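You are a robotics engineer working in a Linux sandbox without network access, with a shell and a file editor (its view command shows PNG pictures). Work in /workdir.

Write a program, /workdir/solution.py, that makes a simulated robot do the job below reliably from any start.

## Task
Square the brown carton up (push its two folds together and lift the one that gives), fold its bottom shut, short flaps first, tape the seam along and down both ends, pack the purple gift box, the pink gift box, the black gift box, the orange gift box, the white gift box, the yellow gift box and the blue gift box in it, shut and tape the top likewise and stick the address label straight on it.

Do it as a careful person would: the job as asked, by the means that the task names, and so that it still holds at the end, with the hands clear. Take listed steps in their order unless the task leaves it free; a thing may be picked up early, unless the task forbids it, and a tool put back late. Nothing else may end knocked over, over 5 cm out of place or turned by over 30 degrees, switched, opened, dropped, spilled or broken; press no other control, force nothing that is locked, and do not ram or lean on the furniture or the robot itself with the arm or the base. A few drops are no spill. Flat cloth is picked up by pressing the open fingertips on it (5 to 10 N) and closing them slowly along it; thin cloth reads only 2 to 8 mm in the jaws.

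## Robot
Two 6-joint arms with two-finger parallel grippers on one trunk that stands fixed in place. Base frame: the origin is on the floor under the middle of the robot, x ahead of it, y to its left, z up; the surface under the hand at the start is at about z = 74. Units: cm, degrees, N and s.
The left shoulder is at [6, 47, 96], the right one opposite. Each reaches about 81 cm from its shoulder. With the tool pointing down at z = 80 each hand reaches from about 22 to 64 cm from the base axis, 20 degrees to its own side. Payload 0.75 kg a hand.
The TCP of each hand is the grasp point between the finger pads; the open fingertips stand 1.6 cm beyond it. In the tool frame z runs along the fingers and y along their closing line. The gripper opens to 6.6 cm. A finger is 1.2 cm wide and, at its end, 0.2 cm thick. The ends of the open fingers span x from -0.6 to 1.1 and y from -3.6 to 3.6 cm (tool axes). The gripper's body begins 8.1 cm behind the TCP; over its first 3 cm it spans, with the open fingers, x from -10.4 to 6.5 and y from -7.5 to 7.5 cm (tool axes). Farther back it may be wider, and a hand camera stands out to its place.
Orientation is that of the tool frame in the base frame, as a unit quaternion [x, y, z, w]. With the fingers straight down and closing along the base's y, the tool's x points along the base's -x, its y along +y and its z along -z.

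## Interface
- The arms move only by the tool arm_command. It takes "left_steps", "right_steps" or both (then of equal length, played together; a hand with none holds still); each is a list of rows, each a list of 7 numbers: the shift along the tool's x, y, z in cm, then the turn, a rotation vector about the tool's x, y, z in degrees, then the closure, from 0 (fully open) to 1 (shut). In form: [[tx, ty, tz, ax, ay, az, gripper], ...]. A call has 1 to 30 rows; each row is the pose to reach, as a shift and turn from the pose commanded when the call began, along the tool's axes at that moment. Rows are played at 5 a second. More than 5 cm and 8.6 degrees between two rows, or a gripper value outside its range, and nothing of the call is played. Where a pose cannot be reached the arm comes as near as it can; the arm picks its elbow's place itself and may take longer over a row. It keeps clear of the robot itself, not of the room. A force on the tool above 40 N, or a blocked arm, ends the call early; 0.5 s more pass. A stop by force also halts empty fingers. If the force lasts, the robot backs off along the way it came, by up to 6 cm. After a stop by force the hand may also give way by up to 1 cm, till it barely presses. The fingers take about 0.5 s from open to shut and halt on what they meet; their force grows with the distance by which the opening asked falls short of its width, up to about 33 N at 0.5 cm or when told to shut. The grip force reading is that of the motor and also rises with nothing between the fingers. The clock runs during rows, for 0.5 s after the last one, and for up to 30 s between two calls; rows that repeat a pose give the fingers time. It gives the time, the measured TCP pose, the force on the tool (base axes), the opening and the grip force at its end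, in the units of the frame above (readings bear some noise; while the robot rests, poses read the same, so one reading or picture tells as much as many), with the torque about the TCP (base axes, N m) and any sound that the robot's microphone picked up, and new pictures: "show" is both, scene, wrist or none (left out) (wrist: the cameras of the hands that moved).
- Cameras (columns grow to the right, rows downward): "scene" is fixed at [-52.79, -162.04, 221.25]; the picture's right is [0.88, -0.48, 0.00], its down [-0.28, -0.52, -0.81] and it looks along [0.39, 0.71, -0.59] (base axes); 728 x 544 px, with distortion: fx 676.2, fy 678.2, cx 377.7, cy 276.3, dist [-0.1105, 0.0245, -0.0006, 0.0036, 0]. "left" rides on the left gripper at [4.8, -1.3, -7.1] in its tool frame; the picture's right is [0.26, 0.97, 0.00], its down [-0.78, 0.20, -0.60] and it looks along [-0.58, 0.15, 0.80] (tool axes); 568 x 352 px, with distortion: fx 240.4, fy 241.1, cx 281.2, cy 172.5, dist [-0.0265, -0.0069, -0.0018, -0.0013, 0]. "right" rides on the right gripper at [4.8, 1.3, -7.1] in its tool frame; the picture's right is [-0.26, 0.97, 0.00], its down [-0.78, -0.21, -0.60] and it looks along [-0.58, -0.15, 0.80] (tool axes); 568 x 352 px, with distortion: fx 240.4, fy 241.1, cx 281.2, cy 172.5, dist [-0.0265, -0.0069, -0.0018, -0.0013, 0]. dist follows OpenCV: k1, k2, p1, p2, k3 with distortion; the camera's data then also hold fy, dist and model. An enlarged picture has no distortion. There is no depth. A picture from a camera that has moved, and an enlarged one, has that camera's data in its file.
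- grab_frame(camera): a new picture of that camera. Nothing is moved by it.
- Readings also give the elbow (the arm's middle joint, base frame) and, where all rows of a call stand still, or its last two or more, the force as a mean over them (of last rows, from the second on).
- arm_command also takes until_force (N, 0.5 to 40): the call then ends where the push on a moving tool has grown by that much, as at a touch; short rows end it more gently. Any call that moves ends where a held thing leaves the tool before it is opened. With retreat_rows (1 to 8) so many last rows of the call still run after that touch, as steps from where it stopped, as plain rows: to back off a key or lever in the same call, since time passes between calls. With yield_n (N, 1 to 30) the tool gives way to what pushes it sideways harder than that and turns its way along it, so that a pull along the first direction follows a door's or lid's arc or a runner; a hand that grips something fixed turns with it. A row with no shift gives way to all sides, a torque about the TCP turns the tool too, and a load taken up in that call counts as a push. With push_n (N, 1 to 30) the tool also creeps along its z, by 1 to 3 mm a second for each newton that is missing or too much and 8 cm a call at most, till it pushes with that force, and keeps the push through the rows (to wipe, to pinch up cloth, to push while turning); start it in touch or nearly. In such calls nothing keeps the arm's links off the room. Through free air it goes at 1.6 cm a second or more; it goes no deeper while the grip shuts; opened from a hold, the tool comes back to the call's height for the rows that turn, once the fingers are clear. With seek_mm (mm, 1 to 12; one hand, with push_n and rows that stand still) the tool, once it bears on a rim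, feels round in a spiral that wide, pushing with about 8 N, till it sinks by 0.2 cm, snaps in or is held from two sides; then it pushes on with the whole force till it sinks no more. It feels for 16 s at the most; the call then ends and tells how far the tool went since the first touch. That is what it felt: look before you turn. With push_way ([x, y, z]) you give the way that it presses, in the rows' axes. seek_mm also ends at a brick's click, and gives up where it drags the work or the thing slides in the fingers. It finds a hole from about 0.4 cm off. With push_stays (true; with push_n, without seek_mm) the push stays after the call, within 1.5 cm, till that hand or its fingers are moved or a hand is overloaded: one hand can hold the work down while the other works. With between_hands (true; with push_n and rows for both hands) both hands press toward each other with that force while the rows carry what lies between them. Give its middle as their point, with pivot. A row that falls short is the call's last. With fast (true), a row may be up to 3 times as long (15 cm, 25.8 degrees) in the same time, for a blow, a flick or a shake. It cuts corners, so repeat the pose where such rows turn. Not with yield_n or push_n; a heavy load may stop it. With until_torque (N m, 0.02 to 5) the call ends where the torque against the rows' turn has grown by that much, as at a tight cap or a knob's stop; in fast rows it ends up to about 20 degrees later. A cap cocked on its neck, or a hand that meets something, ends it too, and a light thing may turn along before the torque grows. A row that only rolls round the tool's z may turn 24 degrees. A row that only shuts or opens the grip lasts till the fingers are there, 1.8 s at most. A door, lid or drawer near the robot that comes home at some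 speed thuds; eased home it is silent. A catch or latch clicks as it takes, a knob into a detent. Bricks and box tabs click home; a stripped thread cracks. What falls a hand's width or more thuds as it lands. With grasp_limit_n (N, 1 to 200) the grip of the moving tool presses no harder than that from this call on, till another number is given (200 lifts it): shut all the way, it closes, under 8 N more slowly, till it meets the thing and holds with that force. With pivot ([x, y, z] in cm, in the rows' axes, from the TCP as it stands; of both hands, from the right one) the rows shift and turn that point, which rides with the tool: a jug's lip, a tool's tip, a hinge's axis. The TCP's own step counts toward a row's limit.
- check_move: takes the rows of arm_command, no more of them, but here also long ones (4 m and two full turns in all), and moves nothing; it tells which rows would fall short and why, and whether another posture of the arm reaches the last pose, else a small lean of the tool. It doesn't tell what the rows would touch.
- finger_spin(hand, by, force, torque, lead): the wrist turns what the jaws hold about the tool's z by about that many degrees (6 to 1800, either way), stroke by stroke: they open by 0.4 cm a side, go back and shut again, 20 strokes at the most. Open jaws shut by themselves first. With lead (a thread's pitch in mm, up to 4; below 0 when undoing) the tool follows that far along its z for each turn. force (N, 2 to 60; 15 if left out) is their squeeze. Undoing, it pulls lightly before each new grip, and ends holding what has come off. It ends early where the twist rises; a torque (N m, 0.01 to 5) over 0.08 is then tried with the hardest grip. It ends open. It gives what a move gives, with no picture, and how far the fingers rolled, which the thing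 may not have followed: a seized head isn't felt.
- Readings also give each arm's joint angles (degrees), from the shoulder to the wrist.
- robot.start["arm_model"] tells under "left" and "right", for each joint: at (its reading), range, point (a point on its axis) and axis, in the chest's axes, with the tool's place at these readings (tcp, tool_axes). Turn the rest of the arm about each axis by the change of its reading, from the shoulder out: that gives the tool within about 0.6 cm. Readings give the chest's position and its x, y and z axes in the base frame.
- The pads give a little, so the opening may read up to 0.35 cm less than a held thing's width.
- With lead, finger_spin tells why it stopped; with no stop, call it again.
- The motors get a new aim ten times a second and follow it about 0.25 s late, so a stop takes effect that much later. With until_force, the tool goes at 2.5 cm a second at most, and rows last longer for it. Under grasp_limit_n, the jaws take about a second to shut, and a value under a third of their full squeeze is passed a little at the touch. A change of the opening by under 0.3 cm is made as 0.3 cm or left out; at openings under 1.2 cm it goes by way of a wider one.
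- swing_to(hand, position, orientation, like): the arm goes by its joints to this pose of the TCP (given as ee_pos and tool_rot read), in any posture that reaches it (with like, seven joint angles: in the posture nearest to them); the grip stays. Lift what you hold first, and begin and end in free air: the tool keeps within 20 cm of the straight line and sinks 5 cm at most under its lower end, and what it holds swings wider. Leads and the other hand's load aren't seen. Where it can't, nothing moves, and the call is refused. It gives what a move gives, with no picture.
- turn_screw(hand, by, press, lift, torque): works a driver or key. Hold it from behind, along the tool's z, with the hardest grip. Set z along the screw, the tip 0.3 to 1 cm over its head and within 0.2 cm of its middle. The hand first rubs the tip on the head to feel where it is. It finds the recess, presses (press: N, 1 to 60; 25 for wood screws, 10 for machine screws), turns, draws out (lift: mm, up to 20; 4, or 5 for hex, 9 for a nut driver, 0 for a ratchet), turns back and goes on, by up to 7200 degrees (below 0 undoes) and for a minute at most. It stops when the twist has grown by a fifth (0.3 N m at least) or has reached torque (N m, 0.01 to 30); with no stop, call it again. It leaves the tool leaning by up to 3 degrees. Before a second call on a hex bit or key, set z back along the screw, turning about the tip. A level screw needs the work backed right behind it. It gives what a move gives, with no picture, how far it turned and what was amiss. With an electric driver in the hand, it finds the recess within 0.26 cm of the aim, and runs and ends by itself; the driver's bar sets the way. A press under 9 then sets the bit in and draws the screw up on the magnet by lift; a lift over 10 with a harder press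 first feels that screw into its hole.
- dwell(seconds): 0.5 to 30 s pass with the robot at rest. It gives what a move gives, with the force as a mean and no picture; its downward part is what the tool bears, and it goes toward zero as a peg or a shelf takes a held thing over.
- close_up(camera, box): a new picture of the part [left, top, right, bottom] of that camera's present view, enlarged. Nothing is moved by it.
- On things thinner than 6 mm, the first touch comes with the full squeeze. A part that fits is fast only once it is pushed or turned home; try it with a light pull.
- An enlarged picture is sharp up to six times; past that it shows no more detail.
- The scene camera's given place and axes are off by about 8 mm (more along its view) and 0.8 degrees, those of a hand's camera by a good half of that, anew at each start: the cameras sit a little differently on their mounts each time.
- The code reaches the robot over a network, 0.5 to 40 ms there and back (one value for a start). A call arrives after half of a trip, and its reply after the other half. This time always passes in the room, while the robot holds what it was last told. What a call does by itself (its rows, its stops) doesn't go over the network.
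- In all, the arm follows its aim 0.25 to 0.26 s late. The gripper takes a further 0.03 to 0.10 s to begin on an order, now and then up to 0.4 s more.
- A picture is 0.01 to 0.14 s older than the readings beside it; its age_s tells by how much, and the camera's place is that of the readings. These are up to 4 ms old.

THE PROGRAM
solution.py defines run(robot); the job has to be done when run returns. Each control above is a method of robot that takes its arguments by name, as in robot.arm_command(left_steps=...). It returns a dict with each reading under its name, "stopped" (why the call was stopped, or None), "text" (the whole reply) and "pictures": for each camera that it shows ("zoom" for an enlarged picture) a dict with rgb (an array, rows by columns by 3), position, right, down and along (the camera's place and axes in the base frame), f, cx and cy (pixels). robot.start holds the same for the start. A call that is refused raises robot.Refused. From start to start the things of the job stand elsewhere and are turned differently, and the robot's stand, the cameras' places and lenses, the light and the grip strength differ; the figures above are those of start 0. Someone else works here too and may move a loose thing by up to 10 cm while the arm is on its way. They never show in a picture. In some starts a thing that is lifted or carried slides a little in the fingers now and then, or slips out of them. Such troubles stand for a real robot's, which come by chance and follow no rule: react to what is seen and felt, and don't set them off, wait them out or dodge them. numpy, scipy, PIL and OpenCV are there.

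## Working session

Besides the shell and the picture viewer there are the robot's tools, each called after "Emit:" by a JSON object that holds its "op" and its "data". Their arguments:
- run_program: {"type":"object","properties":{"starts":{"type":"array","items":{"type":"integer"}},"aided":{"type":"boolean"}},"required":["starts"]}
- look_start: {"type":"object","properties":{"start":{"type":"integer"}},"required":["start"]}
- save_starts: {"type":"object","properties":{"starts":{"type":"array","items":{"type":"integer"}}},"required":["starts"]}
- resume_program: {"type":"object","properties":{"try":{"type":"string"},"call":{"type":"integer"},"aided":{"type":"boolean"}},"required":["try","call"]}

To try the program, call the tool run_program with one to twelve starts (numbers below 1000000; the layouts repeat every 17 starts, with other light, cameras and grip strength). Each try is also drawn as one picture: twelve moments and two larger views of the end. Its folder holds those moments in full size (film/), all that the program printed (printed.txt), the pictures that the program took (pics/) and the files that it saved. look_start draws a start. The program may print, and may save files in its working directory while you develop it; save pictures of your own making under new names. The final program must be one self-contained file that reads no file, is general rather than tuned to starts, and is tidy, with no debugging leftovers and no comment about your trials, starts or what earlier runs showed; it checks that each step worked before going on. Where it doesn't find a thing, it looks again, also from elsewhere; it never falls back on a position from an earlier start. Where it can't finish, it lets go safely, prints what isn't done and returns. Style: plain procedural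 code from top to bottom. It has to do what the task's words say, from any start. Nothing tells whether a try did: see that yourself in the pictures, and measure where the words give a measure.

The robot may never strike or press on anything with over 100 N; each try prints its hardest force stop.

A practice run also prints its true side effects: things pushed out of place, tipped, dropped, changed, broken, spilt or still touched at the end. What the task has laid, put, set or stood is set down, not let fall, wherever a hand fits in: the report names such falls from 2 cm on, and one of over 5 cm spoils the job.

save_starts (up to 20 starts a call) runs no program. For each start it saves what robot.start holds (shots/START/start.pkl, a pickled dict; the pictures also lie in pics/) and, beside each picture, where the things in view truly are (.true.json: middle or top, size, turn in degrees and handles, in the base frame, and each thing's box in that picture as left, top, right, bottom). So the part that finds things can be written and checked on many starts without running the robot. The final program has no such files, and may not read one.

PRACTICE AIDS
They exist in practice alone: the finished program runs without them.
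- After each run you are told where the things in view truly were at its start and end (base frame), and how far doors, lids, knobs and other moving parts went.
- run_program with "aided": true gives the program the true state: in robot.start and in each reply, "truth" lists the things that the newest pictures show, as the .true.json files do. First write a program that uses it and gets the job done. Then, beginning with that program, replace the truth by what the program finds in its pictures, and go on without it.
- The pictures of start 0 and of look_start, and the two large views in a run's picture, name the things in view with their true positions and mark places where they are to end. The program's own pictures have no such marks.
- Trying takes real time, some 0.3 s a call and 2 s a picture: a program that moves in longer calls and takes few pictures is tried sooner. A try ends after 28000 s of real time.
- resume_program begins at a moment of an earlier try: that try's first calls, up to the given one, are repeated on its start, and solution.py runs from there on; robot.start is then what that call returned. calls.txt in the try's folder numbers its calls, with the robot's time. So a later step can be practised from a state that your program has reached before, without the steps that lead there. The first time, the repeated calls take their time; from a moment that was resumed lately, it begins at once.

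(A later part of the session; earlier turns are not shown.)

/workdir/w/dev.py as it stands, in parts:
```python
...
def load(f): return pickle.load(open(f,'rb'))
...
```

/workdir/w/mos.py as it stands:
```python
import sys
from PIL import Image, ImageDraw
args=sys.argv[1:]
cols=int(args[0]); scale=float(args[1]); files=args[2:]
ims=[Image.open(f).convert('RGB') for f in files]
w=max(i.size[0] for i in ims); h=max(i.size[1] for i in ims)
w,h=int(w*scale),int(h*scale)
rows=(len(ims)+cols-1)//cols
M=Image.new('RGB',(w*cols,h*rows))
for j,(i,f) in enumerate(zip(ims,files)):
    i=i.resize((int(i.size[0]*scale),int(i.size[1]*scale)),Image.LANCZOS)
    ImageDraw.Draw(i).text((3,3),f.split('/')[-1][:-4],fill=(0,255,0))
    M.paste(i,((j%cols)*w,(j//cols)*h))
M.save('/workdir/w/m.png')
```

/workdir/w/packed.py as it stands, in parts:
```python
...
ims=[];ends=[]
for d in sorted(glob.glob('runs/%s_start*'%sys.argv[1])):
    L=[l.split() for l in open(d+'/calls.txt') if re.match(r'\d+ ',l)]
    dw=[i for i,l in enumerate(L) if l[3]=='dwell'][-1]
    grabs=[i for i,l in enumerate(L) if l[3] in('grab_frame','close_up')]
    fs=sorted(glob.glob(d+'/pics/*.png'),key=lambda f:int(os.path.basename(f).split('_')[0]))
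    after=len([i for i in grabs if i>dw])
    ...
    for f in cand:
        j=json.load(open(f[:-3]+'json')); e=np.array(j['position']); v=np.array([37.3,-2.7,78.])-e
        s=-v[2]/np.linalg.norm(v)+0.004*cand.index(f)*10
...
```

View /workdir/w/m1.png

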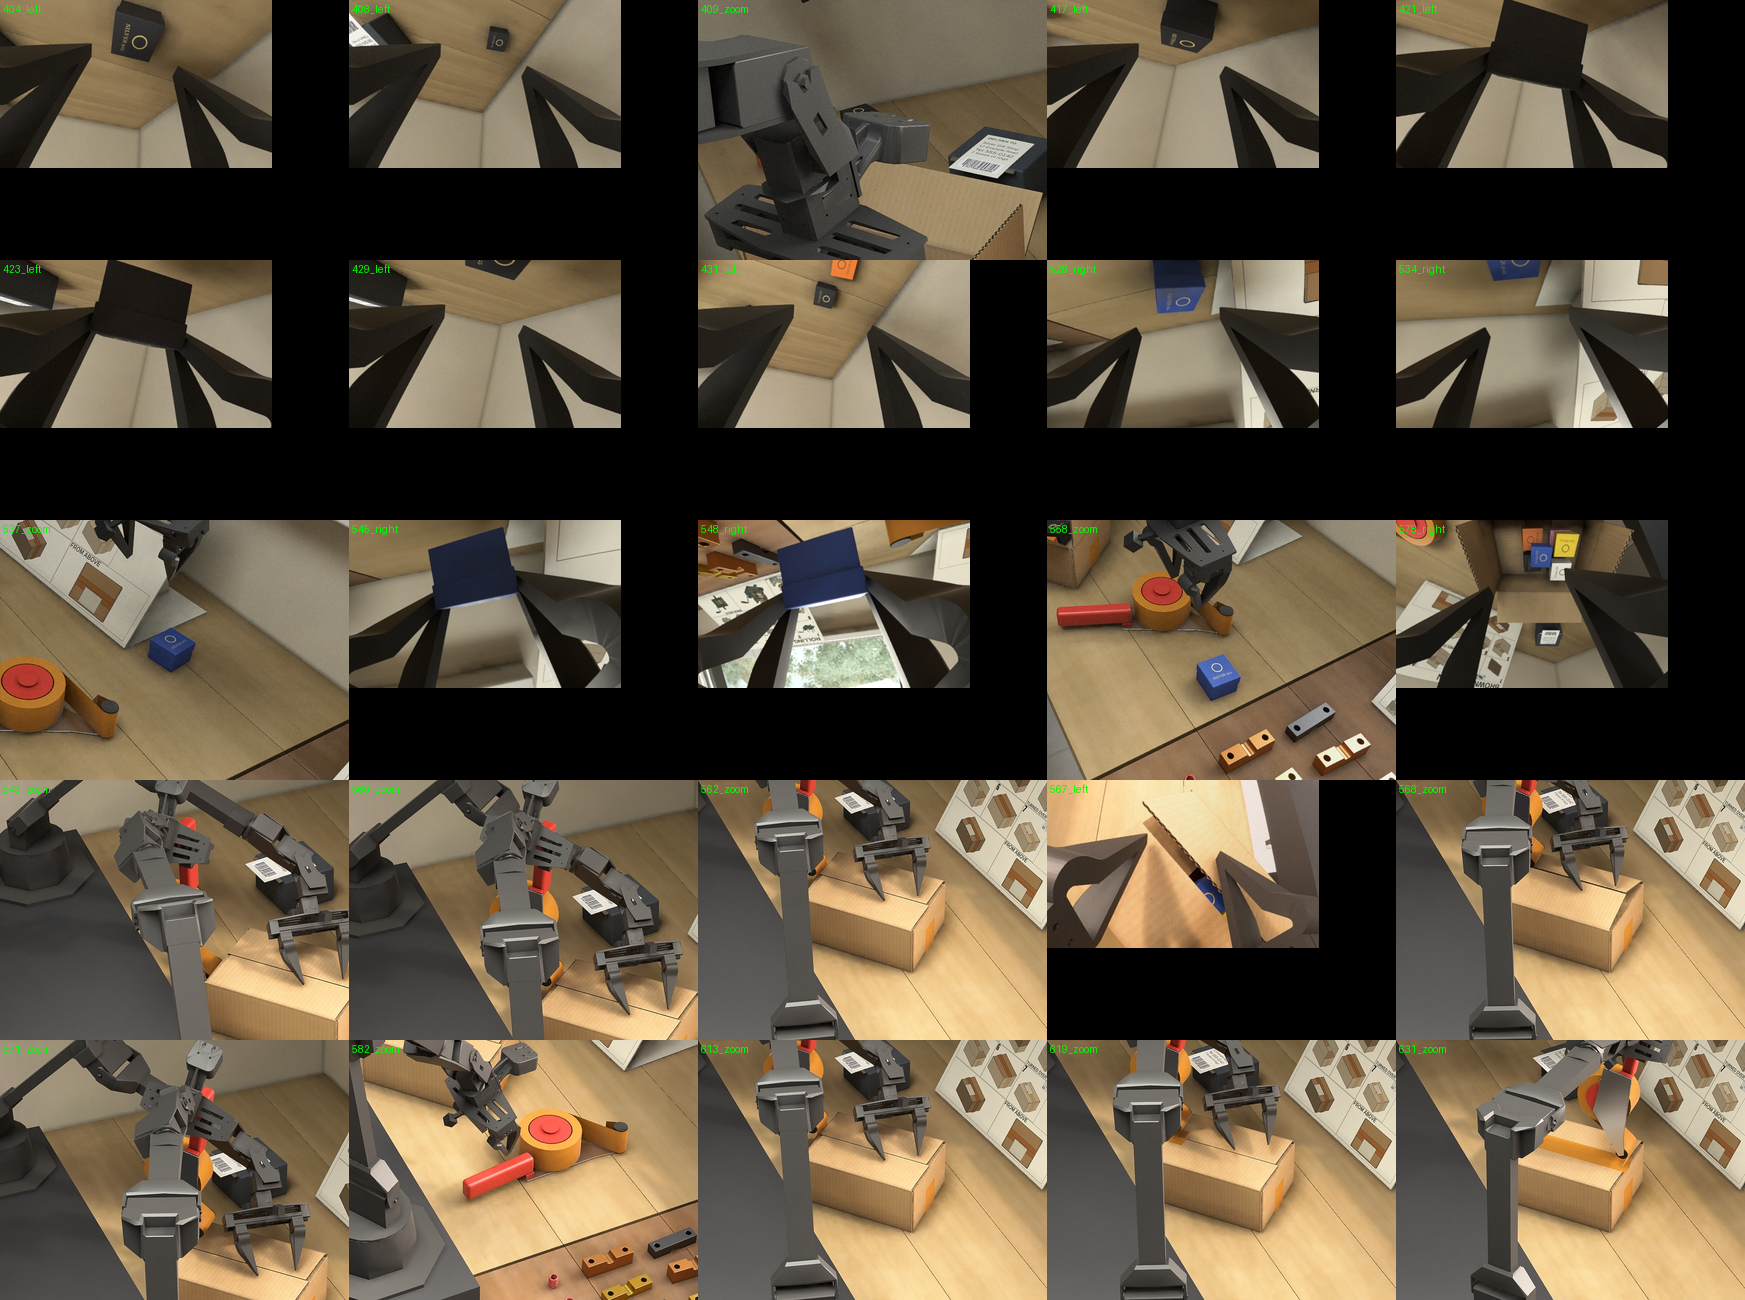

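View /workdir/w/m2.png

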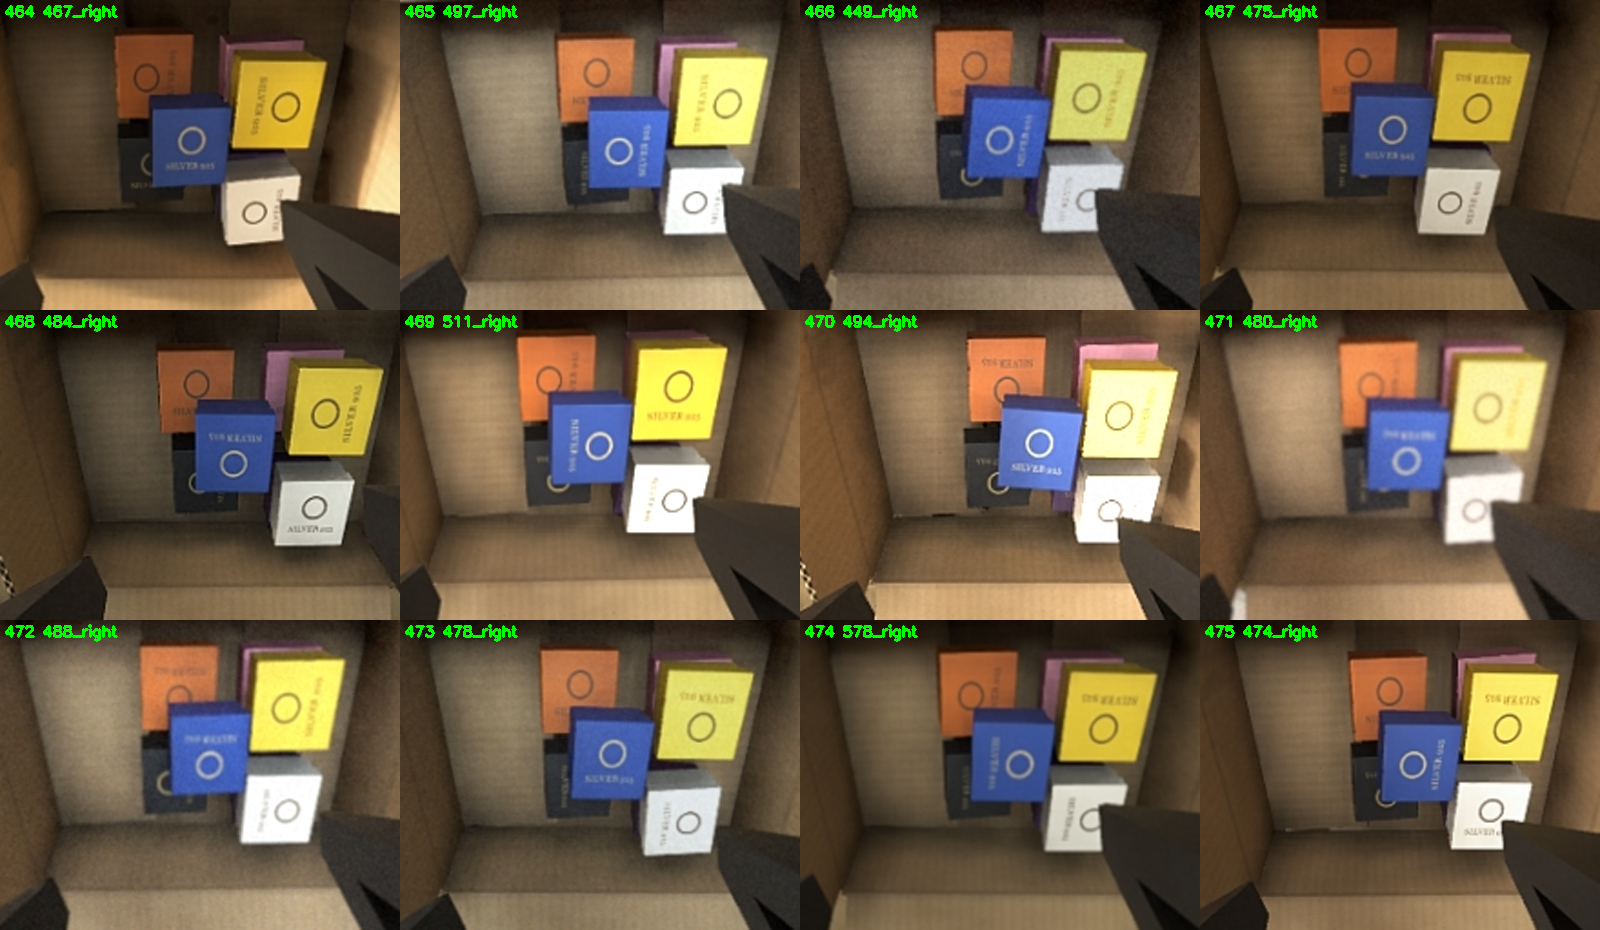

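View /workdir/w/m3.png

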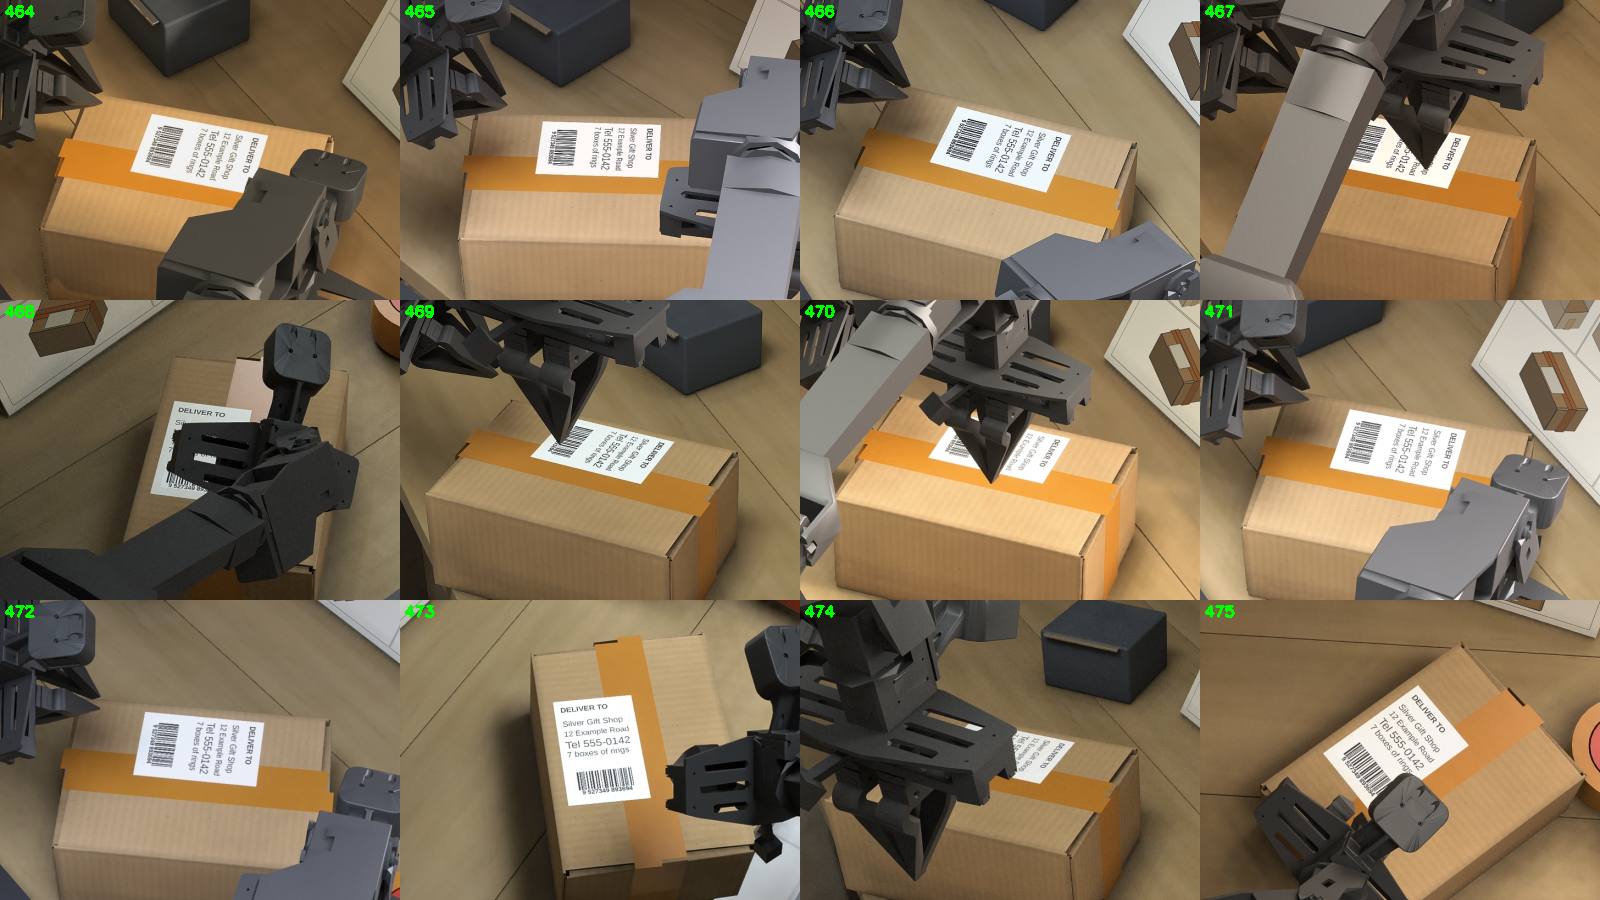

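```bash
cd /workdir && cat > w/bottoms.py <<'E'
"""views of both end walls after the bottom was taped, from a final-build batch"""
import sys,glob,os,re,cv2,json,numpy as np
rows=[]
for d in sorted(glob.glob('runs/%s_start*'%sys.argv[1])):
    fs=sorted(glob.glob(d+'/pics/*.png'),key=lambda f:int(os.path.basename(f).split('_')[0]))
    L=[l.split() for l in open(d+'/calls.txt') if re.match(r'\d+ ',l)]
    dws=[i for i,l in enumerate(L) if l[3]=='dwell']
    after=len([i for i,l in enumerate(L) if l[3] in('grab_frame','close_up') and i>dws[2]])
    before=fs[:len(fs)-after]
    cand=before[-16:-8]
    u=np.array([np.cos(np.radians(-48)),np.sin(np.radians(-48)),0]); C=np.array([37.3,-2.7,81.]); ims=[]
    for end,cam in ((-1,'left'),(1,'right')):
        best=None
        for f in cand:
            if cam not in f: continue
            j=json.load(open(f[:-3]+'json')); e=np.array(j['position']); P=C+end*12*u; v=e-P; dist=np.linalg.norm(v)
            a=np.array(j['along']); z=-v@a; x=-v@np.array(j['right'])/z; y=-v@np.array(j['down'])/z
            s=end*v@u/dist
            if z>5 and abs(x)<0.9 and abs(y)<0.9 and (best is None or s>best[0]): best=(s,f,j['cx']+j['f']*x,j['cy']+j['f']*y)
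        if best is None: ims.append(np.zeros((190,300,3),np.uint8)); continue
        im=cv2.imread(best[1]); x0=int(np.clip(best[2]-150,0,im.shape[1]-300)); y0=int(np.clip(best[3]-95,0,im.shape[0]-190)); im=im[y0:y0+190,x0:x0+300].copy()
        cv2.putText(im,'%s %s'%(d[-3:],os.path.basename(best[1])[:-4]),(4,16),0,0.5,(0,255,0),2); ims.append(im)
    rows.append(np.hstack(ims))
cv2.imwrite('w/m4.png',np.vstack([np.hstack(rows[k:k+3]) for k in range(0,len(rows),3)]))
E
python3 w/bottoms.py 168; python3 w/mos.py 2 0.8 runs/168_start468/pics/605_zoom.png runs/168_start468/film/11*.png
```

```text
(no output)
```

View /workdir/w/m4.png

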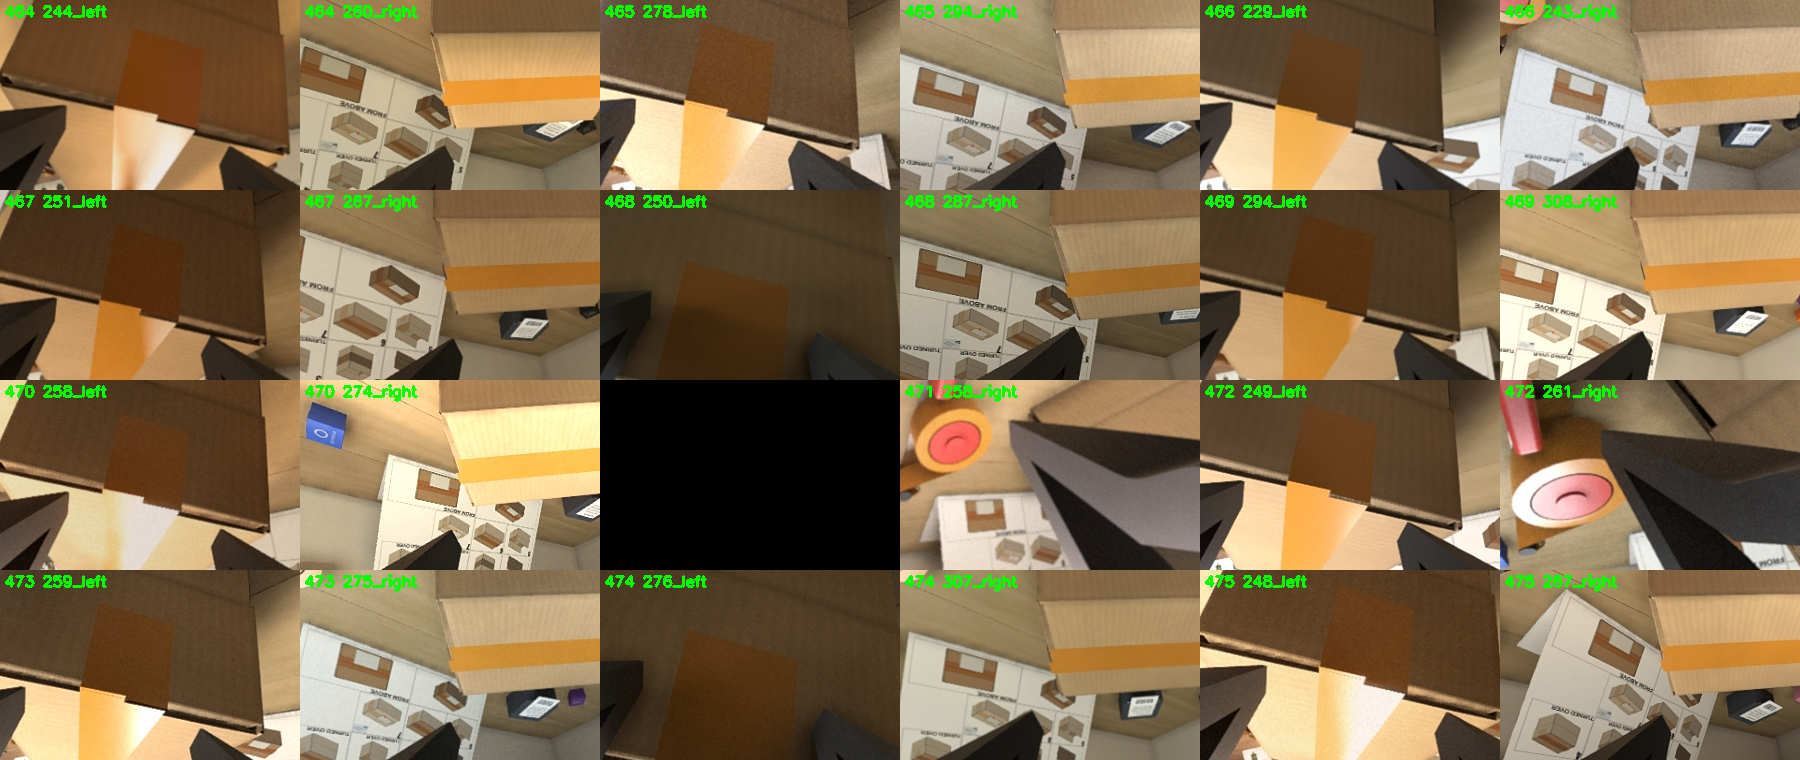

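View /workdir/w/m.png

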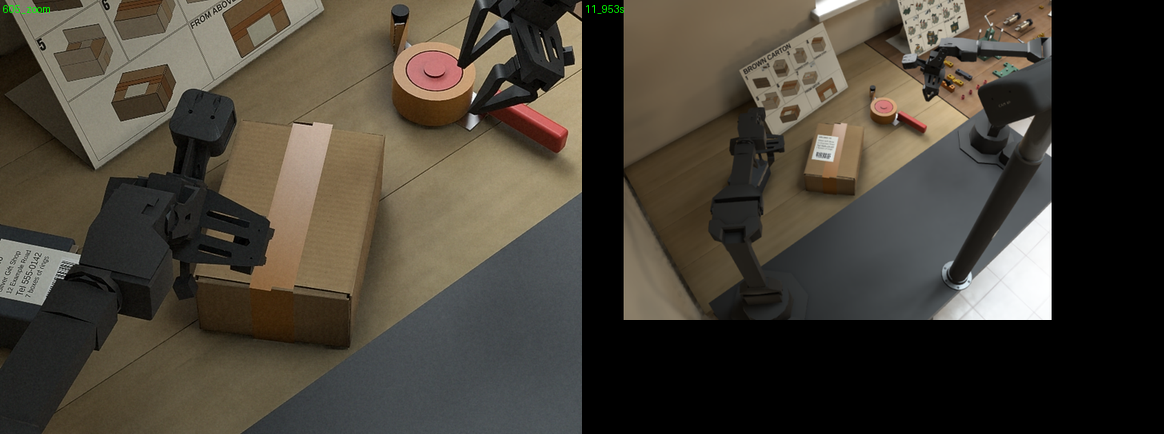

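```bash
cd /workdir && cmp solution.py final_v167.py && cmp solution.py runs/168_start475/solution.py && cmp solution.py runs/167_start452/solution.py && echo "solution.py is the file that ran in both batches"
```

```text
solution.py is the file that ran in both batches
```

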